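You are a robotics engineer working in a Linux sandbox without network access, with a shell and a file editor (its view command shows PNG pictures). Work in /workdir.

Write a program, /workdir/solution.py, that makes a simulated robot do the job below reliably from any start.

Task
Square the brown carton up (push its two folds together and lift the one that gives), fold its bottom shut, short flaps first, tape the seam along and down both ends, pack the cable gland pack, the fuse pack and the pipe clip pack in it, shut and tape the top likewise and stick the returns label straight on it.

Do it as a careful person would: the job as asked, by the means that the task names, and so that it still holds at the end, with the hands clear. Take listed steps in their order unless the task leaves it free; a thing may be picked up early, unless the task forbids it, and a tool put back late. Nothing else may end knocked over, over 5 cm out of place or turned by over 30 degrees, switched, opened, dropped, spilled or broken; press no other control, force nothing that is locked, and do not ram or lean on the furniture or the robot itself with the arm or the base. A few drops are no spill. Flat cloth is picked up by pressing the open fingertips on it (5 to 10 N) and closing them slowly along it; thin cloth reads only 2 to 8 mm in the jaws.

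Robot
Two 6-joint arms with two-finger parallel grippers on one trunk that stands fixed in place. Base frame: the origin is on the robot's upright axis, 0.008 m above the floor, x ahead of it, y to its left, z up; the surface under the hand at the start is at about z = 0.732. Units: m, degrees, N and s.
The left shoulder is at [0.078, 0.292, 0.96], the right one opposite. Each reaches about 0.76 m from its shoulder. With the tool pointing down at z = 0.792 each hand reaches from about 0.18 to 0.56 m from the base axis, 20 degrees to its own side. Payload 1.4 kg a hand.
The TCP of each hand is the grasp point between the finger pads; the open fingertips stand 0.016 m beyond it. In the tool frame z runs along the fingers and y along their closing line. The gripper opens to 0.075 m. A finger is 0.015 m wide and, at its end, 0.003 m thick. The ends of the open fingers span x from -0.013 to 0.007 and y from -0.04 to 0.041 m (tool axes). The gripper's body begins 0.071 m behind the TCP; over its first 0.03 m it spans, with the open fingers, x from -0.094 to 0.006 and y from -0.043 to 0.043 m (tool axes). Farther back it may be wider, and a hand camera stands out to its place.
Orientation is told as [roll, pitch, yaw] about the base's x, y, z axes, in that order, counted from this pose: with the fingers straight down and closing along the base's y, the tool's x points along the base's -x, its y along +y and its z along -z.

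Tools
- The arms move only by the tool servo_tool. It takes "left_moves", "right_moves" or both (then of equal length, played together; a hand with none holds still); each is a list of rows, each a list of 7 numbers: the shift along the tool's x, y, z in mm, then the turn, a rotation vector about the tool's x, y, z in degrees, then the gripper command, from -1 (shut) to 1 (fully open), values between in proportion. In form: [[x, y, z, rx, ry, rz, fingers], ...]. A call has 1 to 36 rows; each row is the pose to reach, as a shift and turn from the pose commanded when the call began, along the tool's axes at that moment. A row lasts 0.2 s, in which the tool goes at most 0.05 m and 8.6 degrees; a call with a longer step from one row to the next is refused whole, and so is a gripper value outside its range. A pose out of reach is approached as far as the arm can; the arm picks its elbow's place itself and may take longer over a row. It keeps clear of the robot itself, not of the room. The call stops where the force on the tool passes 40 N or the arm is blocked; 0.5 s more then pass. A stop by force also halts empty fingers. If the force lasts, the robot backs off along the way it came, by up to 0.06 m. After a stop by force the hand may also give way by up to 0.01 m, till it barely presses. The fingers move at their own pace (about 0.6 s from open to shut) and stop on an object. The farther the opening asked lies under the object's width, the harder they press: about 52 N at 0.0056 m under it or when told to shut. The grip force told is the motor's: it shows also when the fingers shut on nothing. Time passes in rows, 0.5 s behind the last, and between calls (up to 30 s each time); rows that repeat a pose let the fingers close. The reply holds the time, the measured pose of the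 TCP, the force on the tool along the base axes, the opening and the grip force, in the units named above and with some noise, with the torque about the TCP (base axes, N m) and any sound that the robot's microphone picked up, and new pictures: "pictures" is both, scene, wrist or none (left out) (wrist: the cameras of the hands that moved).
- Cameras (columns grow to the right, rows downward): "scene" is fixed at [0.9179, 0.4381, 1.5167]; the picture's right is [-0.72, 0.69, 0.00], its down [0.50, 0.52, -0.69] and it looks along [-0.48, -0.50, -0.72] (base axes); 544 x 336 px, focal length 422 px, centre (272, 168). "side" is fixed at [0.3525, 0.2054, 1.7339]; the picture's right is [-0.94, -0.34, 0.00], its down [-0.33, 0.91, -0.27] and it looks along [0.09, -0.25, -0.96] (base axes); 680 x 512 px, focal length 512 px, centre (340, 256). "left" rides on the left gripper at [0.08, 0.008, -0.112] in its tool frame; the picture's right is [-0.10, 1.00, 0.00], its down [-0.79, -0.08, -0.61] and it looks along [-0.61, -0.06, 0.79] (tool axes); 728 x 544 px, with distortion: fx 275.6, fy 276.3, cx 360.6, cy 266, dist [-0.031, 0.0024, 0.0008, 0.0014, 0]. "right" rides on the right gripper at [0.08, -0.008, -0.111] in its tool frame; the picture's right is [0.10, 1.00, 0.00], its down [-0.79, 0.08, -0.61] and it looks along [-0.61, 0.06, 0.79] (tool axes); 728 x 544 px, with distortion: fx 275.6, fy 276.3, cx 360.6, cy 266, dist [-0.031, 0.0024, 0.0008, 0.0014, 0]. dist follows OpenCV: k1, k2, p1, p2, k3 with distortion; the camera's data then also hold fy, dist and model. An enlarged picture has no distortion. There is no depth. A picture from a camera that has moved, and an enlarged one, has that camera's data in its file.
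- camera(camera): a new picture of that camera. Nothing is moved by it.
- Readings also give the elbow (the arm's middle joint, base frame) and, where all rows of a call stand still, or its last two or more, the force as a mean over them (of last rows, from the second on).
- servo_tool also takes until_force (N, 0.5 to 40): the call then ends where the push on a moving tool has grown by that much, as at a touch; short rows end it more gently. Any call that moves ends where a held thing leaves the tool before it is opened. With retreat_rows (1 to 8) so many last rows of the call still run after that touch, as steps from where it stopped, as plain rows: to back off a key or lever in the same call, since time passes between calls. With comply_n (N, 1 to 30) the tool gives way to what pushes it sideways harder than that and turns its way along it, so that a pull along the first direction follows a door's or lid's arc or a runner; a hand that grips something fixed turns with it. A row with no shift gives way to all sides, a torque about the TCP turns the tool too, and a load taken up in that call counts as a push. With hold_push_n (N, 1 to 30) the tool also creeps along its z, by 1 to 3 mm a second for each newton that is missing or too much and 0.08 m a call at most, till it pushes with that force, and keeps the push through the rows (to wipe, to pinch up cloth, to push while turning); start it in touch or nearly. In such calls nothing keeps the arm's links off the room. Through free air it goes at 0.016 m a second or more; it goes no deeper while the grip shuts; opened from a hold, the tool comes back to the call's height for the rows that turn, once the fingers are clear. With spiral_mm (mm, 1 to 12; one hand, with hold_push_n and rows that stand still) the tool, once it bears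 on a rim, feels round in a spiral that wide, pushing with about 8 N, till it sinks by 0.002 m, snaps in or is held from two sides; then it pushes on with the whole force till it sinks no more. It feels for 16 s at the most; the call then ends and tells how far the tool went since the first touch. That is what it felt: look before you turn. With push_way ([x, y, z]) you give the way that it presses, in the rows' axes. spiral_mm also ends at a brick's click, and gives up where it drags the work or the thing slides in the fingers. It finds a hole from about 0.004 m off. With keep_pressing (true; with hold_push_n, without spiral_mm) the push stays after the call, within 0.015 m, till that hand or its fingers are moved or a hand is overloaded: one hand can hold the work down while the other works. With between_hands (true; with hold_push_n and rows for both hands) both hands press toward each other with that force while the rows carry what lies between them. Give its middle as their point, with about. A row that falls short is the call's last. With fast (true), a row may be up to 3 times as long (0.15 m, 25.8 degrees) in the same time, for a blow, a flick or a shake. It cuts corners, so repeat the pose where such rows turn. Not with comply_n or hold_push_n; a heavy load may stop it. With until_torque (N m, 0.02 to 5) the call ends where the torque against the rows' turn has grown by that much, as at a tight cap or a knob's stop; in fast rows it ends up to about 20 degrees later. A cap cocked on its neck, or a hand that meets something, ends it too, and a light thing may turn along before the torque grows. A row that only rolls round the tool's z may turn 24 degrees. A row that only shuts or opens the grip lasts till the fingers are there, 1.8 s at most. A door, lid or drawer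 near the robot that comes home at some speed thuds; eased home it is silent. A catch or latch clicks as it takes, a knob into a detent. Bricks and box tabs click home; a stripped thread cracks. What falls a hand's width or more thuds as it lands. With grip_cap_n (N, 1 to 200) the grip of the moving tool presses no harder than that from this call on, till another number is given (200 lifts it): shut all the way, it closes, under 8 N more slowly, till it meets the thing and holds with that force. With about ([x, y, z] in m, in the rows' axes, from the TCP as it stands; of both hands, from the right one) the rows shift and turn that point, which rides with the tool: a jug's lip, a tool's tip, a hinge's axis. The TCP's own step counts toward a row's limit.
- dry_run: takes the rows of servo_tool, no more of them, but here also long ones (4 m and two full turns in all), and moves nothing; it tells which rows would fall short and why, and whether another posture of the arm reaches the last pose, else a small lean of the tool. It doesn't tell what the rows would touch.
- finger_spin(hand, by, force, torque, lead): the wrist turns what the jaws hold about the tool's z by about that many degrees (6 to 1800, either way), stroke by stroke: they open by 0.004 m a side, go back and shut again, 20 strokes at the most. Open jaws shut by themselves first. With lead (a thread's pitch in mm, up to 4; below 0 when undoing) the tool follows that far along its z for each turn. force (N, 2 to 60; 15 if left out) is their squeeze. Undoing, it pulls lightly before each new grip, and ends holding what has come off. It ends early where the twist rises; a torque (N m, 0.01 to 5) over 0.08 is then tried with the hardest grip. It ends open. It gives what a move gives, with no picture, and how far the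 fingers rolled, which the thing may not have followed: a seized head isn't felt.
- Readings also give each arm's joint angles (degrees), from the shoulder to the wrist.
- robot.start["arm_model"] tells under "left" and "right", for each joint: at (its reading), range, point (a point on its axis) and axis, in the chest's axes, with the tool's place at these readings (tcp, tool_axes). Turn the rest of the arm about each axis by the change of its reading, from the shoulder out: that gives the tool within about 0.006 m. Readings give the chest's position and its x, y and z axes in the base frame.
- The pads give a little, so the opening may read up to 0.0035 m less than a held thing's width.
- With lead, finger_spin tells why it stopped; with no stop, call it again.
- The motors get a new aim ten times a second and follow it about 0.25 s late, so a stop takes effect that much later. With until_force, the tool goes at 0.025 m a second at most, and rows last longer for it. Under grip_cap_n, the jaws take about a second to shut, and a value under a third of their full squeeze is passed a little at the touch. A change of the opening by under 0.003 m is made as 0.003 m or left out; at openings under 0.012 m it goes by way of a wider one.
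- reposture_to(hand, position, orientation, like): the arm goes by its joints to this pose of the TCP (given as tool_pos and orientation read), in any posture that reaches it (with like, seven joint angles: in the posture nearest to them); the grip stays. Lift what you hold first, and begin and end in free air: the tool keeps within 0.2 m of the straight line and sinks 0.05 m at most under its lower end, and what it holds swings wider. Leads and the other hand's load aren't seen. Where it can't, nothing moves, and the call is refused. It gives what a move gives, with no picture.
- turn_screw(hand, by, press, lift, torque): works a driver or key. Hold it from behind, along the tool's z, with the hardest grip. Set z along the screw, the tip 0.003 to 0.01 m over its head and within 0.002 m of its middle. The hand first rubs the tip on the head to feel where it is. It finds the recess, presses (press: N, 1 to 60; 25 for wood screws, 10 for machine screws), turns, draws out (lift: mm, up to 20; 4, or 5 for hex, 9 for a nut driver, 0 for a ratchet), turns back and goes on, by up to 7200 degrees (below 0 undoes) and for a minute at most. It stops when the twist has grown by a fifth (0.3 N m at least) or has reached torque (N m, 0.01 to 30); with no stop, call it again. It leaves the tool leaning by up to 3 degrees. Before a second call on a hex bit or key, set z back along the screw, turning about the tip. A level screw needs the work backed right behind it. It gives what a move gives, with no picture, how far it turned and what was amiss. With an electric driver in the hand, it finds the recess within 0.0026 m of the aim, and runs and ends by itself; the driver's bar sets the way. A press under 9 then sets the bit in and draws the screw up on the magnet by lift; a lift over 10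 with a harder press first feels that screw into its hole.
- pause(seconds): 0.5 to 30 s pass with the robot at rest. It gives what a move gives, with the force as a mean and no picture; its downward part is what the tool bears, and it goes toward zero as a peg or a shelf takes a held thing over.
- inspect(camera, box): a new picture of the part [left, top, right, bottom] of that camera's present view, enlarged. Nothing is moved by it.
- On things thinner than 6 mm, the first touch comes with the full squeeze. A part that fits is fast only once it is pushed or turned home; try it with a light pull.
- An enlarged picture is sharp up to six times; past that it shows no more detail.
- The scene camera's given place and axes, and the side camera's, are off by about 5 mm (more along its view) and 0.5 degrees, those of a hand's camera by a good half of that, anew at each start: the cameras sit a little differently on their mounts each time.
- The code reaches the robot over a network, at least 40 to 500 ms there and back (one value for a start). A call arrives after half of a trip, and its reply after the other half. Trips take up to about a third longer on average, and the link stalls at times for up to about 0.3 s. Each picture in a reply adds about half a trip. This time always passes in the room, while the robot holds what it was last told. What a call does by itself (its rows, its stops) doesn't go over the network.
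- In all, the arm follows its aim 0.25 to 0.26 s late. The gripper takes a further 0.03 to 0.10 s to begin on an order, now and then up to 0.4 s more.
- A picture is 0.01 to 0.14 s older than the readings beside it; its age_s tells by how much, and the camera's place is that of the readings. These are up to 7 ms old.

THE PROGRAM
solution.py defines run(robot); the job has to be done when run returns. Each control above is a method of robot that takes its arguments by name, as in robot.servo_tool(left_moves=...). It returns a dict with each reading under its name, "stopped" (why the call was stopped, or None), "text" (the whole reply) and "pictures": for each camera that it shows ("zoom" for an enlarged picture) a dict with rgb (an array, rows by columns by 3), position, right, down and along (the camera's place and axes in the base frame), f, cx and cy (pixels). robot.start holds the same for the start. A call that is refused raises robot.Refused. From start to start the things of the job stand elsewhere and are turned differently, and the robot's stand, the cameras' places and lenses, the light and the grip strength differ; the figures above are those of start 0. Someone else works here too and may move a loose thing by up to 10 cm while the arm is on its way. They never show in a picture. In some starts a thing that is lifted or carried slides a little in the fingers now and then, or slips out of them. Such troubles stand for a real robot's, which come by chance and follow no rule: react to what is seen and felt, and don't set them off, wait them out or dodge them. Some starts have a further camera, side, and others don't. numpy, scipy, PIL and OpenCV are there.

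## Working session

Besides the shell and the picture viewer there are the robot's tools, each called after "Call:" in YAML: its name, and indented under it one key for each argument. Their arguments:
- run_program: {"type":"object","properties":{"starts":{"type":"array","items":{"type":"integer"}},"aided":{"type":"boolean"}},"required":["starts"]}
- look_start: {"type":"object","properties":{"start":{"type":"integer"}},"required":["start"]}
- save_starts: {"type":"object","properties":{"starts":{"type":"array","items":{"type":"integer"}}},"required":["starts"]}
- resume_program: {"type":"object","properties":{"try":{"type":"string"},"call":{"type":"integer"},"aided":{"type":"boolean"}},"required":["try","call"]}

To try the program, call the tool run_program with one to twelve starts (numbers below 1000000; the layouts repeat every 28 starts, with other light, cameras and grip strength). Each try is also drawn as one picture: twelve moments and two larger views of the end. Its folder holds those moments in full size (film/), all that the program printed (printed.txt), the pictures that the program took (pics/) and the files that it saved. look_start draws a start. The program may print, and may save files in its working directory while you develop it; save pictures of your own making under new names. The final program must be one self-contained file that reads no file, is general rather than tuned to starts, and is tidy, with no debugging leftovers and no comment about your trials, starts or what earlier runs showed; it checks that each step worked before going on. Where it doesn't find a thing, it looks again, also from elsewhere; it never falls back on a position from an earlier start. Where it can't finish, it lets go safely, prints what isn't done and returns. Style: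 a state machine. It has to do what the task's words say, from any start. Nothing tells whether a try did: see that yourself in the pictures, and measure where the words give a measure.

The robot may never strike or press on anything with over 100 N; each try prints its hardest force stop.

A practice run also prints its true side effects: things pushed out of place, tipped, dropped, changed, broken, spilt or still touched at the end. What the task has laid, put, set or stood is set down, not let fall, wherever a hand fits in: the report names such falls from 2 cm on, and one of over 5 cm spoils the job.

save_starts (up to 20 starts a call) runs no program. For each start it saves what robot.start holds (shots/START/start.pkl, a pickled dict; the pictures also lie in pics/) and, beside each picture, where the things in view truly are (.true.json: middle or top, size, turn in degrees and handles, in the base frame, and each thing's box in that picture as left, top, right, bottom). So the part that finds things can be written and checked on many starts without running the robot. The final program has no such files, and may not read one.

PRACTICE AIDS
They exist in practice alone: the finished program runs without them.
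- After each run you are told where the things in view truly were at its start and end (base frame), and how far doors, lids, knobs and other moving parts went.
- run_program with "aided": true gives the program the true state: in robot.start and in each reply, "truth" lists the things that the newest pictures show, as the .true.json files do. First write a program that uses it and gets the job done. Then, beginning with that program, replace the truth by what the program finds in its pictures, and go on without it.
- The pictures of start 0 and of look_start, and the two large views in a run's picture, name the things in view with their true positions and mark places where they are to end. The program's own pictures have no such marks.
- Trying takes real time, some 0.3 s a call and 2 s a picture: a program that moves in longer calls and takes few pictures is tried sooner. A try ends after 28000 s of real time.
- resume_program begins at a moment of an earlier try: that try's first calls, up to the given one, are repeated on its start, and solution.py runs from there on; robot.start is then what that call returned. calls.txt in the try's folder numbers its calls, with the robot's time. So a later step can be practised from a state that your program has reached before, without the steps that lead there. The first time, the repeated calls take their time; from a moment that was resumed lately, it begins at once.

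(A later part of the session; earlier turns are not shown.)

```bash
cd /workdir && ./sm 119 2>&1 | head -80 && wc -l core.py plan.py see.py room.py step*.py job*.py dev.py
```

```text
27: arrange@52 !SETBACK 83 the left arm cannot reach [arrange, put_aside, carry, fetch, plan_aside, plan_carry, rate_holds, __init__] | arrange@86 !SETBACK 99 the left arm cannot reach [arrange, put_aside, carry, fetch, plan_aside, plan_carry, rate_holds, __init__] | turn@381 !SETBACK 381 the right arm has no room [turn, lift_by_walls, plan_lift, __init__] | turn@384 !SETBACK 384 the right arm has no room [turn, lift_by_walls, plan_lift, __init__] | END in turn@390 393 631s (6 events)
57: fold_long_flaps@235 !STOP 249 row 5 (left hand): the held thing left the tool | finish_tape@353 !SETBACK 376 the roller is off the seam [finish_tape, stick, roll] | stow_pack@663 !STOP 665 row 5 (left hand): the held thing left the tool | !SETBACK 666 an arm has met something [stow_pack, travel, go, move, play, play] | END in check_label@1054 1064 1554s (7 events)
66: arrange@54 !reach 81 left [ 25.  88.  14.  47.  66. -32.] | !reach 82 left [ 25.  89.  14.  48.  67. -32.] | !reach 83 left [ 25.  89.  14.  48.  67. -32.] | !reach 84 left [ 25.  86.  14.  49.  66. -32.] | END in arrange@164 191 304s (18 events)
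69: square@79 !reach 107 right [-50.  28.  92.  91.  43. -52.] | !SHORT 107 right row 3 (row 3: joint 4 at its end (1 is at the shoulder); short by 0.01 m and 0.0 degrees) | stand@111 !SETBACK 111 the left arm has no room [stand, lift_by_flap, plan_stand, __init__] | !reach 112 right [-50.  28.  92.  91.  43. -52.] | END in stand@120 123 254s (7 events)
71: fold_long_flaps@191 !STOP 205 row 6 (left hand): the held thing left the tool | fold_long_flaps@543 !STOP 557 row 6 (left hand): the held thing left the tool | park_gun@688 !STOP 698 row 1 (right hand): the force on the tool passed its limit at 45 N (the readings are from after the stop) | !SETBACK 699 an arm has met something [park_gun, put, release, grip, go, move, play, play] | END in return_gun@776 798 1290s (9 events)
75: END in check_label@742 752 1192s (0 events)
76: fold_long_flaps@166 !STOP 180 row 5 (left hand): the held thing left the tool | take_pack@350 !SETBACK 448 the cable gland pack cannot be taken [take_pack, fetch] | fold_long_flaps@604 !STOP 618 row 6 (left hand): the held thing left the tool | start_tape@684 !STOP 685 row 7 (right hand): the held thing left the tool | END in check_label@934 944 1428s (5 events)
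90: fold_long_flaps@197 !STOP 211 row 6 (left hand): the held thing left the tool | stow_pack@439 !SHORT 449 left  row 7 (row 7: the arm would meet the other arm; short by 0.009 m and 1.0 degrees) | !SETBACK 450 an arm has met something [stow_pack, go, move, play, play] | stow_pack@478 !SHORT 487 left  row 6 (row 6: the arm would meet the other arm; short by 0.008 m and 1.0 degrees) | END in stow_pack@553 579 886s (9 events)
   474 core.py
   148 plan.py
   260 see.py
   246 room.py
   201 step1.py
   103 step2.py
    78 step3.py
    39 step4.py
    32 step5.py
   276 job0.py
   140 job1.py
    92 job2.py
   128 job3.py
    67 job4.py
    76 job5.py
    81 job9.py
   107 dev.py
  2548 total
```

```bash
cd /workdir && cat job0.py job1.py
```

```text
# ---------------------------------------------------------------- the job

LENS, AXIS, GAZE = np.array([0.08, 0, -0.112]), unit([-0.61, 0, 0.79]), unit([-0.36, 0, 0.93])
REST = np.array([0, -8, 98, 76, 90, 0.0])


class Looking:
    """Finding things, and the first two states of the job."""

    def __init__(self, robot):
        self.body = Body(robot)
        self.left, self.right = self.body.arms
        self.eyes = Eyes(self.body)
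        self.room, self.done, self.setbacks, self.torn = Room(), set(), Counter(), False
        self.carton = self.work = self.home = self.park = self.lost = None

    def lookouts(self, arm, point, distances, obstacles, steep=0.55, most=400):
        """Poses from which an arm's camera looks down at a point."""
        R = ATTITUDES[(ATTITUDES @ GAZE)[:, 2] < -steep]
        poses = np.concatenate([at(point, R, LENS + d * GAZE) for d in distances])
        poses = poses[ik(arm.sign, poses[:, 0])[0][:, 1] > -20]
        far = np.abs(ik(arm.sign, poses[:, 0])[0] - arm.q).mean(1)
        other = self.body.other(arm)
        return Options(arm, poses, [obstacles + [Balls(other.balls(other.q))]], arm.gap, far / most * 10, most, touch=False)

    def rest(self, arm, obstacles, swing=0):
        self.body.travel(arm, fk(arm.sign, REST + [swing, 0, 0, 0, 0, 0])[0], obstacles, 0)

    def withdraw(self, arm):
        """An arm stops pressing, draws back and goes to rest."""
        self.body.go(arm, [arm.goal, way_out(arm)], speed=0.06)
        self.rest(arm, self.obstacles())

    def survey(self):
        """Finds the flat carton and the leaflet roughly."""
        room, eyes = self.room, self.eyes
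        air = [Block(pose((0.5, 0, room.z)), (2, 3, 0.24))]
        for swing in (10, -25):
            for arm in self.body.arms[::-1]:
                self.rest(arm, air, swing)
            views = {camera: eyes.view(camera) for camera in eyes.tones}
            for view in views.values():
                view.balance()
            found = [thing.candidates(list(views.values()), room.z, thing.region) for thing in (room.flat, room.leaflet)]
            if all(some and some[0][0] > 0.2 for some in found):
                room.flat.T, room.leaflet.T = (place(some[0][1], room.z) for some in found)
                eyes.tones = {camera: view.balance(app(room.flat.T, cuboid((0.3, 0.18, 0)))) for camera, view in views.items()}
                return self.measure
        raise Setback('the carton is not to be seen')

    def measure(self):
        """Calibrates arms and cameras on the flat carton and finds everything else in the same pictures."""
        room, body, eyes = self.room, self.body, self.eyes
        middle = room.flat.T[:3, 3]
        air = [Block(pose((0.5, 0, room.z)), (2, 3, 0.19)),
               Block(room.leaflet.T @ SLANT, (0.48, 0.14, 0.36), (0, 0.04, 0.17))]
        shots = [Shot(camera, pose(), eyes.view(camera)) for camera in eyes.fixed]
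        for arm in body.arms:
            options = self.lookouts(arm, middle, (0.28, 0.34, 0.41), air, most=4000)
            poses = options.poses[options.cost < options.cost.min() + 0.9, 0]
            q, chosen = ik(arm.sign, poses)[0], [0]
            while len(chosen) < 9:
                chosen.append(cdist(q / q.std(0), q[chosen] / q.std(0)).min(1).argmax())
            while chosen:
                body.travel(arm, poses[chosen.pop(np.abs(q[chosen] - arm.q).max(1).argmin())], air, 0)
                shots.append(Shot(arm.name, arm.told, eyes.view(arm.name)))
            for swing in (15, -20):
                self.rest(arm, air, swing)
                shots.append(Shot(arm.name, arm.told, eyes.view(arm.name)))
        errors, mounts, x = calibrate(shots, room.flat.pieces, [*middle[:2], heading(room.flat.T[:, 0]), room.z])
        for arm in body.arms:
            arm.calibrate(*errors[arm.name])
        eyes.mounts = mounts
        views, room.z = [shot.view for shot in shots], x[3]

        def slots(T):
            points = np.array([[(x, y, 0.012) for x in np.linspace(-0.039, -0.031, 9)] for y in (-0.11, -0.08, 0.08, 0.11)])
            readings = [view.read('light', app(T, points)) for view in views]
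            return np.mean(np.concatenate([np.ptp(light, axis=1)[seen.all(1)] for light, seen in readings]))

        room.flat.T = max((place(x + [0, 0, turn, 0], room.z) for turn in (0, 180)), key=slots)
        room.find_edge(views)
        room.leaflet.find(views, room.z, 0.2)
        for thing in [room.gun, room.label] + room.packs:
            if not thing.find(views, room.z, 0.4):
                self.seek(thing, air)
        return self.arrange

    def seek(self, thing, obstacles):
        """Looks from ever new places: where a thing was last, then all over its part of the table."""
        arm, views = self.right if thing is self.room.gun else self.left, []
        points = [] if thing.T is None else [app(thing.T, thing.middle)] * 2
        points += [app(self.room.edge, (x, arm.sign * y, 0)) for x, y in ((0.22, 0.35), (0.15, 0.4), (0.35, 0.3), (0.25, 0.55), (0.2, 0.1))]
        for point in points:
            with suppress(Setback):
                options = self.lookouts(arm, point, (0.3, 0.38, 0.47), obstacles, 0.7)
                lenses = options.poses[:, 0, :3] @ [*LENS, 1]
                known = sum(3 * np.exp(-np.linalg.norm(lenses - view.T[:3, 3], axis=1) / 0.1) for view in views)
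                self.body.travel(arm, options.poses[(options.cost + known).argmin(), 0], obstacles, 0)
                views += self.unscreened([self.eyes.view(arm.name)], point)
                if thing.find(views[-3:], self.room.z):
                    return
        raise Setback('the %s is not to be seen' % thing.name)

    def glances(self, point, radius):
        """Views of a place from the fixed cameras and from the hands that face it and press on nothing."""
        views = self.eyes.close_ups(point, radius)
        for arm in self.body.arms:
            if unit(point - app(arm.T, LENS)) @ arm.T[:3, :3] @ AXIS > cos(55) and not arm.force.any():
                views.append(self.eyes.view(arm.name))
        return views

    def unscreened(self, views, point):
        """Hides the carton in those views in which it stands before a point."""
        for view in views:
            if self.carton and apart(view.T, self.carton.B)[0] < apart(view.T, pose(point))[0]:
                view.hidden |= view.mask(self.carton.pieces())
        return views

    def sight(self, thing):
        """Looks where a thing is now. Returns whether it is where it was before."""
        was, middle = thing.T, app(thing.T, thing.middle)
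        if not thing.find(self.unscreened(self.glances(middle, 0.13 + thing.size.max() / 2), middle), self.room.z):
            self.seek(thing, self.obstacles())
        distance, angle = apart(was, thing.T)
        return distance < 0.015 and angle < 10

    def aim_at(self, arm, thing):
        """Where a thing is for the hand that is about to take it, which its own camera tells best. None if it has been moved."""
        share, T = thing.refine([self.eyes.view(arm.name)], thing.T[2, 3], spot_of(thing.T), 0.01)
        if share > 0.65 and np.less(apart(T, thing.T), [0.018, 10]).all():
            return T
        return thing.T if self.sight(thing) else None

    def obstacles(self, *without):
        return self.room.around(*without) + (self.carton.blocks() if self.carton else [self.room.flat.block()])

    def glimpse(self, loose=()):
        """Looks at the carton from where the cameras are. Returns whether it was made out."""
        views = self.glances(self.carton.B[:3, 3], 0.27)
        best = self.carton.find(views, loose)
        for other in [self.carton.at(B) for B in self.carton.others if best < 0.8]:
            share = other.find(views, loose)
            if share > best + 0.05:
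                best, self.carton = share, other
        if best:
            self.carton.others = []
        return best > 0

    def locate(self, loose=()):
        """Finds where the opened carton is, how square, and how its loose flaps stand."""
        for arm in [None] + [arm for arm in self.body.arms if not arm.force.any() and not arm.weight]:
            if arm:
                self.look_at(arm, self.carton.B[:3, 3], (0.3, 0.36, 0.43))
            if self.glimpse(loose):
                return self.carton.B
        raise Setback('the carton is not as it should be')

    def fetch(self, arm, thing, planner):
        """Lifts a thing as the planner says, and returns where that has it go. If it slides in the fingers it is taken anew."""
        body, load = self.body, thing.load
        for _ in range(7):
            taken, held, spot = planner()
            body.travel(arm, backed(thing.T @ taken), self.obstacles(), load.gap)
            seen = self.aim_at(arm, thing)
            if seen is None:
                continue
            T = seen @ taken
            body.travel(arm, backed(T, 0.05), self.obstacles(), load.gap)
            body.settle(arm)
            body.go(arm, T, speed=0.06)
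            if np.linalg.norm(arm.error()) < 0.012:
                body.settle(arm, tries=1)
                if abs(body.grip(arm, 0, load.force) - load.width) < 0.005:
                    thing.held = held
                    body.go(thing.burden(arm, held), shifted(T, 0.018 * Z), speed=0.08)
                    if self.feel(arm, thing):
                        return spot
                    if thing.held is not None:
                        body.go(arm, shifted(arm.goal, (thing.T - arm.T @ inv(thing.held))[2, 3] * Z), speed=0.05)
            self.release(arm, thing)
            self.sight(thing)
        raise Setback('the %s cannot be taken' % thing.name)

    def put(self, arm, thing, spot):
        """Carries what an arm holds to a spot, sets it down and lets go of it."""
        body = self.body
        body.travel(arm, shifted(spot @ thing.held, 0.025 * Z), self.obstacles())
        self.check_hold(arm, thing)
        body.go(arm, shifted(spot @ thing.held, 0.012 * Z), speed=0.1)
        body.settle(arm)
        body.go(arm, shifted(spot @ thing.held, -0.001 * Z), speed=0.04)
        self.release(arm, thing)
        thing.T = spot
        self.sight(thing)

    def bring(self, ways):
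        """Takes the arms to their waypoints through free air, the left one first."""
        obstacles = self.obstacles()
        if self.left.clearance(ik(1, ways[self.left].T)[0], [Balls(self.right.balls(self.right.q))]) < 0.05:
            self.rest(self.right, obstacles, 10)
        for arm, way in ways.items():
            self.body.travel(arm, way.T, obstacles, way.gap)

    def slide(self, arms, path, points, around):
        """Fingertips press on top of a thing, at points of it, and lead it along a path."""
        body = self.body
        plans = dict(zip(arms, plan_slide(arms, path, points, around)))
        self.bring({arm: Way(shifted(plan.poses[0], 0.03 * Z), gap=0) for arm, plan in plans.items()})
        body.move(**{arm.name: [plan.poses[0], Way(plan.poses[0], -6 * Z)] for arm, plan in plans.items()}, speed=0.05)
        body.move(**{arm.name: [Way(T, 4.5 * unit(T[:3, 3] - S[:3, 3]) - 6 * Z) for S, T in zip(plan.poses, plan.poses[1:])]
                     for arm, plan in plans.items()}, speed=0.06)
        ends = {arm.name: shifted(arm.goal, arm.error()) for arm in arms}
        body.move(**{name: [Way(T, -4 * Z), T, shifted(T, 0.04 * Z)] for name, T in ends.items()}, speed=0.1)

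    def put_aside(self, pack, claimed):
        """Moves a pack to within easy reach of the left hand and off the claimed points. One that lies too far for
        that hand is first handed over by the right one, or drawn nearer."""
        room = self.room

        def carry(arm, claim):
            self.put(arm, pack, self.fetch(arm, pack, lambda: plan_aside(arm, self.left, room, pack, self.work, claim, self.obstacles(pack))))

        if not in_reach(self.left, room, pack):
            if in_reach(self.right, room, pack):
                carry(self.right, [])
                self.rest(self.right, self.obstacles())
            else:
                path = plan_draw(room, pack, self.obstacles(pack)[1:])
                self.slide([self.left], path, [[pack.size[2] * Z]], room.around())
                pack.T = path[-1]
                self.look_at(self.left, pack.T[:3, 3], (0.25, 0.33))
                self.sight(pack)
        carry(self.left, [Balls(np.insert(claimed, 3, 0.01, 1))])

    def feel(self, arm, thing):
        """Looks how a thing lies in the hand, if it is still there. Returns whether it is seen to lie much as it did."""
        was, thing.held = thing.held, None
        arm.carry()
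        if not arm.gap > 0.01 > arm.order:
            return False
        seen = thing.find_hold(self.eyes.view(arm.name), arm.T, was)
        thing.held = was if seen is None else seen
        thing.burden(arm, thing.held)
        return seen is not None and apart(was, seen)[0] < thing.load.slack

    def release(self, arm, thing):
        arm.carry()
        thing.held = None
        self.body.go(arm, arm.goal)
        self.body.grip(arm, thing.load.gap)
        back = backed(arm.goal)
        self.body.go(arm, [back, shifted(back, max(0, self.room.z + thing.size[2] + 0.02 - app(back, TIP)[2]) * Z)], speed=0.1)
        self.body.clear(arm)

    def moved(self):
        """Whether the carton is seen to have been moved since the last look."""
        was = self.carton.B
        return self.glimpse() and apart(was, self.carton.B)[0] > 0.007

    def look_at(self, arm, point, distances, steep=0.55):
        obstacles = self.obstacles()
        self.body.travel(arm, self.lookouts(arm, point, distances, obstacles, steep).best().poses[0], obstacles)

    def stand_by(self, arm, blocks):
        """An arm goes to rest as near to the work as it can without being in the way of these blocks."""
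        swing = next((swing for swing in (10, 0, -10, -20, -30) if arm.clearance(REST + [swing, 0, 0, 0, 0, 0], blocks, 0) > 0.06), -40)
        self.rest(arm, self.obstacles(), swing)

    def check_hold(self, arm, thing):
        self.feel(arm, thing)
        if thing.held is None:
            self.lost = thing
            raise Setback('the %s has slipped from the hand' % thing.name)


class Squaring(Looking):
    """From the flat carton to the tube that stands bottom up."""

    def arrange(self):
        """Makes room: puts packs aside and slides the flat carton to where both hands can get at its folds."""
        room, body = self.room, self.body
        if self.carton and self.glimpse():
            return self.stand
        self.carton, self.work = None, plan_place(room)
        for _ in range(4):
            self.sight(room.flat)
            path, claimed = plan_layout(body.arms, room, self.work)
            for pack in room.packs:
                if pack.block().distance(claimed).min() < 0.01:
                    self.put_aside(pack, claimed)
            if len(path) == 1:
                return self.square
            choices = [(0, 0.1, 0.01), (-0.04, 0.15, 0.01), (-0.09, 0.16, 0.01)], [(0, -0.1, 0.011)]
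            self.slide(body.arms, path, [points @ path[3, :3, :3] for points in choices], room.around())
            room.flat.T = path[-1]
        raise Setback('the flat carton does not slide into place')

    def square(self):
        """Pushes the folds together, lifts the right one, and folds the carton well past square, since it springs back.
        With each attempt the right finger meets its fold at another height."""
        body, room = self.body, self.room
        slants = rate_squaring(body.arms, room.flat.T[None], room.around(*room.packs))[1][0]
        gap = (0.011, 0.007, 0.014)[self.setbacks['square'] % 3]

        def ways(stage, force, down=(0, 0), raised=0.0):
            A, B = (room.flat.T @ T for T in at_folds(*stage, slants=slants, gap=gap))
            push = force * unit(app(B, TIP) - app(A, TIP))
            return (Way(A, push * [1, 1, 0] - down[0] * Z, 0),
                    Way(shifted(B, raised * Z), -push - down[1] * Z, np.interp(stage[0], [20, 45], [gap, 0.025])))

        def squeeze(*steps, speed=0.06):
            for step in steps:
                body.move(*ways(*step), speed=speed)
                if max(np.linalg.norm(arm.error()) for arm in body.arms) > 0.045:
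                    raise Setback('a finger has slipped off its fold')
            return np.linalg.norm(app(self.left.T, TIP) - app(self.right.T, TIP))

        def let_go():
            body.move(*(backed(arm.goal, 0.05) for arm in body.arms), speed=0.1)

        flat, beside = (2,), (2, 0, 0.035, 0.009)
        self.bring({arm: Way(shifted(way.T, 0.04 * Z), gap=way.gap) for arm, way in zip(body.arms, ways(beside, 0))})
        if not self.sight(room.flat):
            return self.arrange
        span = squeeze((beside, 0), (beside, 0, (4, 3)), (flat, 8, (4, 3)), (flat, 12, (5, 4)), speed=0.05)
        squeeze((flat, 14, (5, -1), 0.02), (flat, 21, (6, -1), 0.03), speed=0.04)
        if squeeze(((18,), 20, (5, 0)), ((26,), 16, (4, 0)), ((34,), 13, (4, 0))) > span - 0.018:
            squeeze(((18,), 13, (4, 0)), (flat, 10), (beside, 0))
            let_go()
            raise Setback('the carton has not opened')
        squeeze(((45,), 9, (4, 0)), ((57,), 6, (4, 0)), ((70,), 5, (3, 0)))
        squeeze(*((overfolded(corner), 5, (-0.5, -0.5)) for corner in (90, 110, 125, 140)), speed=0.08)
        body.wait(8)
        squeeze(((120, 22, 0.08), 3), ((97, 0, 0.09), 1.5), ((88, 0, 0.09), 0.5), ((80, 0, 0.09, 0.012), 0))
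        let_go()
        self.carton = Carton(room.flat.T @ LYING)
        self.locate()
        if abs(self.carton.corner - 90) < 15:
            self.done.add('square the carton')
        return self.stand

    def stand(self):
        """Takes the lying carton by its upper flap and stands it on its other end."""
        if self.carton.B[2, 2] > 0.5:
            return self.take_pack if self.carton.upper_end() == 'top' else self.turn_gun
        self.lift_by_flap()
        return self.stand

    def lift_by_flap(self):
        body, arm, carton = self.body, self.left, self.carton
        path = stand_path(carton, self.work)
        poses, balls, _ = plan_stand(arm, path, carton.corner, self.room.around())
        self.stand_by(self.right, [Balls(balls.reshape(-1, 4))] + [block for B in path for block in carton.at(B).blocks()])
        body.travel(arm, poses[0], self.obstacles(), 0.05)
        if self.moved():
            return
        body.go(arm, [poses[1], Way(shifted(poses[1], 0.005 * Z), gap=0.018)], speed=0.1)
        if body.grip(arm, 0, 40) < 0.001:
            raise Setback('the flap was missed')
        arm.carry(1.0, app(inv(poses[2]), path[1, :3, 3]))
        standing = shifted(self.work, -carton.ends()[0] * Z)
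        carton.others = [standing, carton.B]
        body.go(arm, list(poses[2:-2]), speed=0.12)
        body.settle(arm)
        body.go(arm, poses[-2], speed=0.04)
        carton.B = standing
        arm.carry()
        body.go(arm, [poses[-2], Way(poses[-2], gap=0.012)], rest=3)
        body.grip(arm, 0.05)
        body.go(arm, poses[-1], speed=0.1)
        self.locate()

    def lift_by_walls(self, pivot, height, there):
        """Both hands lift the carton between two fingertips, under which it is free to swing, and set it down in a new pose."""
        body, carton = self.body, self.carton
        path, plans = plan_lift(body.arms, carton, there, pivot, self.room.z + height, self.room.around())

        def lead(k, squeeze, lift=0.0, speed=0.06):
            body.move(*(Way(plan.poses[k], arm.sign * squeeze * path[k][:3, 0] + lift * Z) for arm, plan in zip(body.arms, plans)), speed=speed)
            if max(np.linalg.norm(arm.error()) for arm in body.arms) > 0.016:
                body.move(*(shifted(arm.goal, -0.03 * arm.sign * path[k][:3, 0]) for arm in body.arms), speed=speed)
                body.clear(*body.arms)
                raise Setback('the carton has slipped from between the hands')

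        self.bring({arm: Way(plan.poses[0], gap=0) for arm, plan in zip(body.arms, plans)})
        if self.moved():
            return
        body.settle(*body.arms)
        for squeeze in (0, 3, SQUEEZE):
            lead(1, squeeze)
        carton.others = [there, path[3] @ inv(path[2]) @ carton.B]
        for k in (2, 3, 4, 5):
            lead(k, SQUEEZE, 0.5, 0.04)
        carton.B = there
        for k, squeeze in ((5, 3), (5, 0), (6, 0)):
            lead(k, squeeze)
        for arm in body.arms:
            self.rest(arm, self.obstacles())
        self.locate()

    def centre(self, loose=()):
        """Finds the standing carton, and brings it back to the work place if it has strayed."""
        for _ in range(3):
            B = self.locate(loose)
            off, turn = np.linalg.norm((B - self.work)[:2, 3] - [0.01, 0]), heading(B[:, 0]) - heading(self.work[:, 0])
            if off < 0.04 and -6 < turn < 10 and overreach(B) < max(0.015, overreach(self.work) + 0.012):
                break
            if self.carton.lower == OPENED and max(self.carton.upper) < 30:
                self.lift_by_flap()
            else:
                height = -self.carton.ends()[0]
                self.lift_by_walls(0.02 * Z, height + 0.023, shifted(self.work, height * Z))
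        return self.carton.B
```

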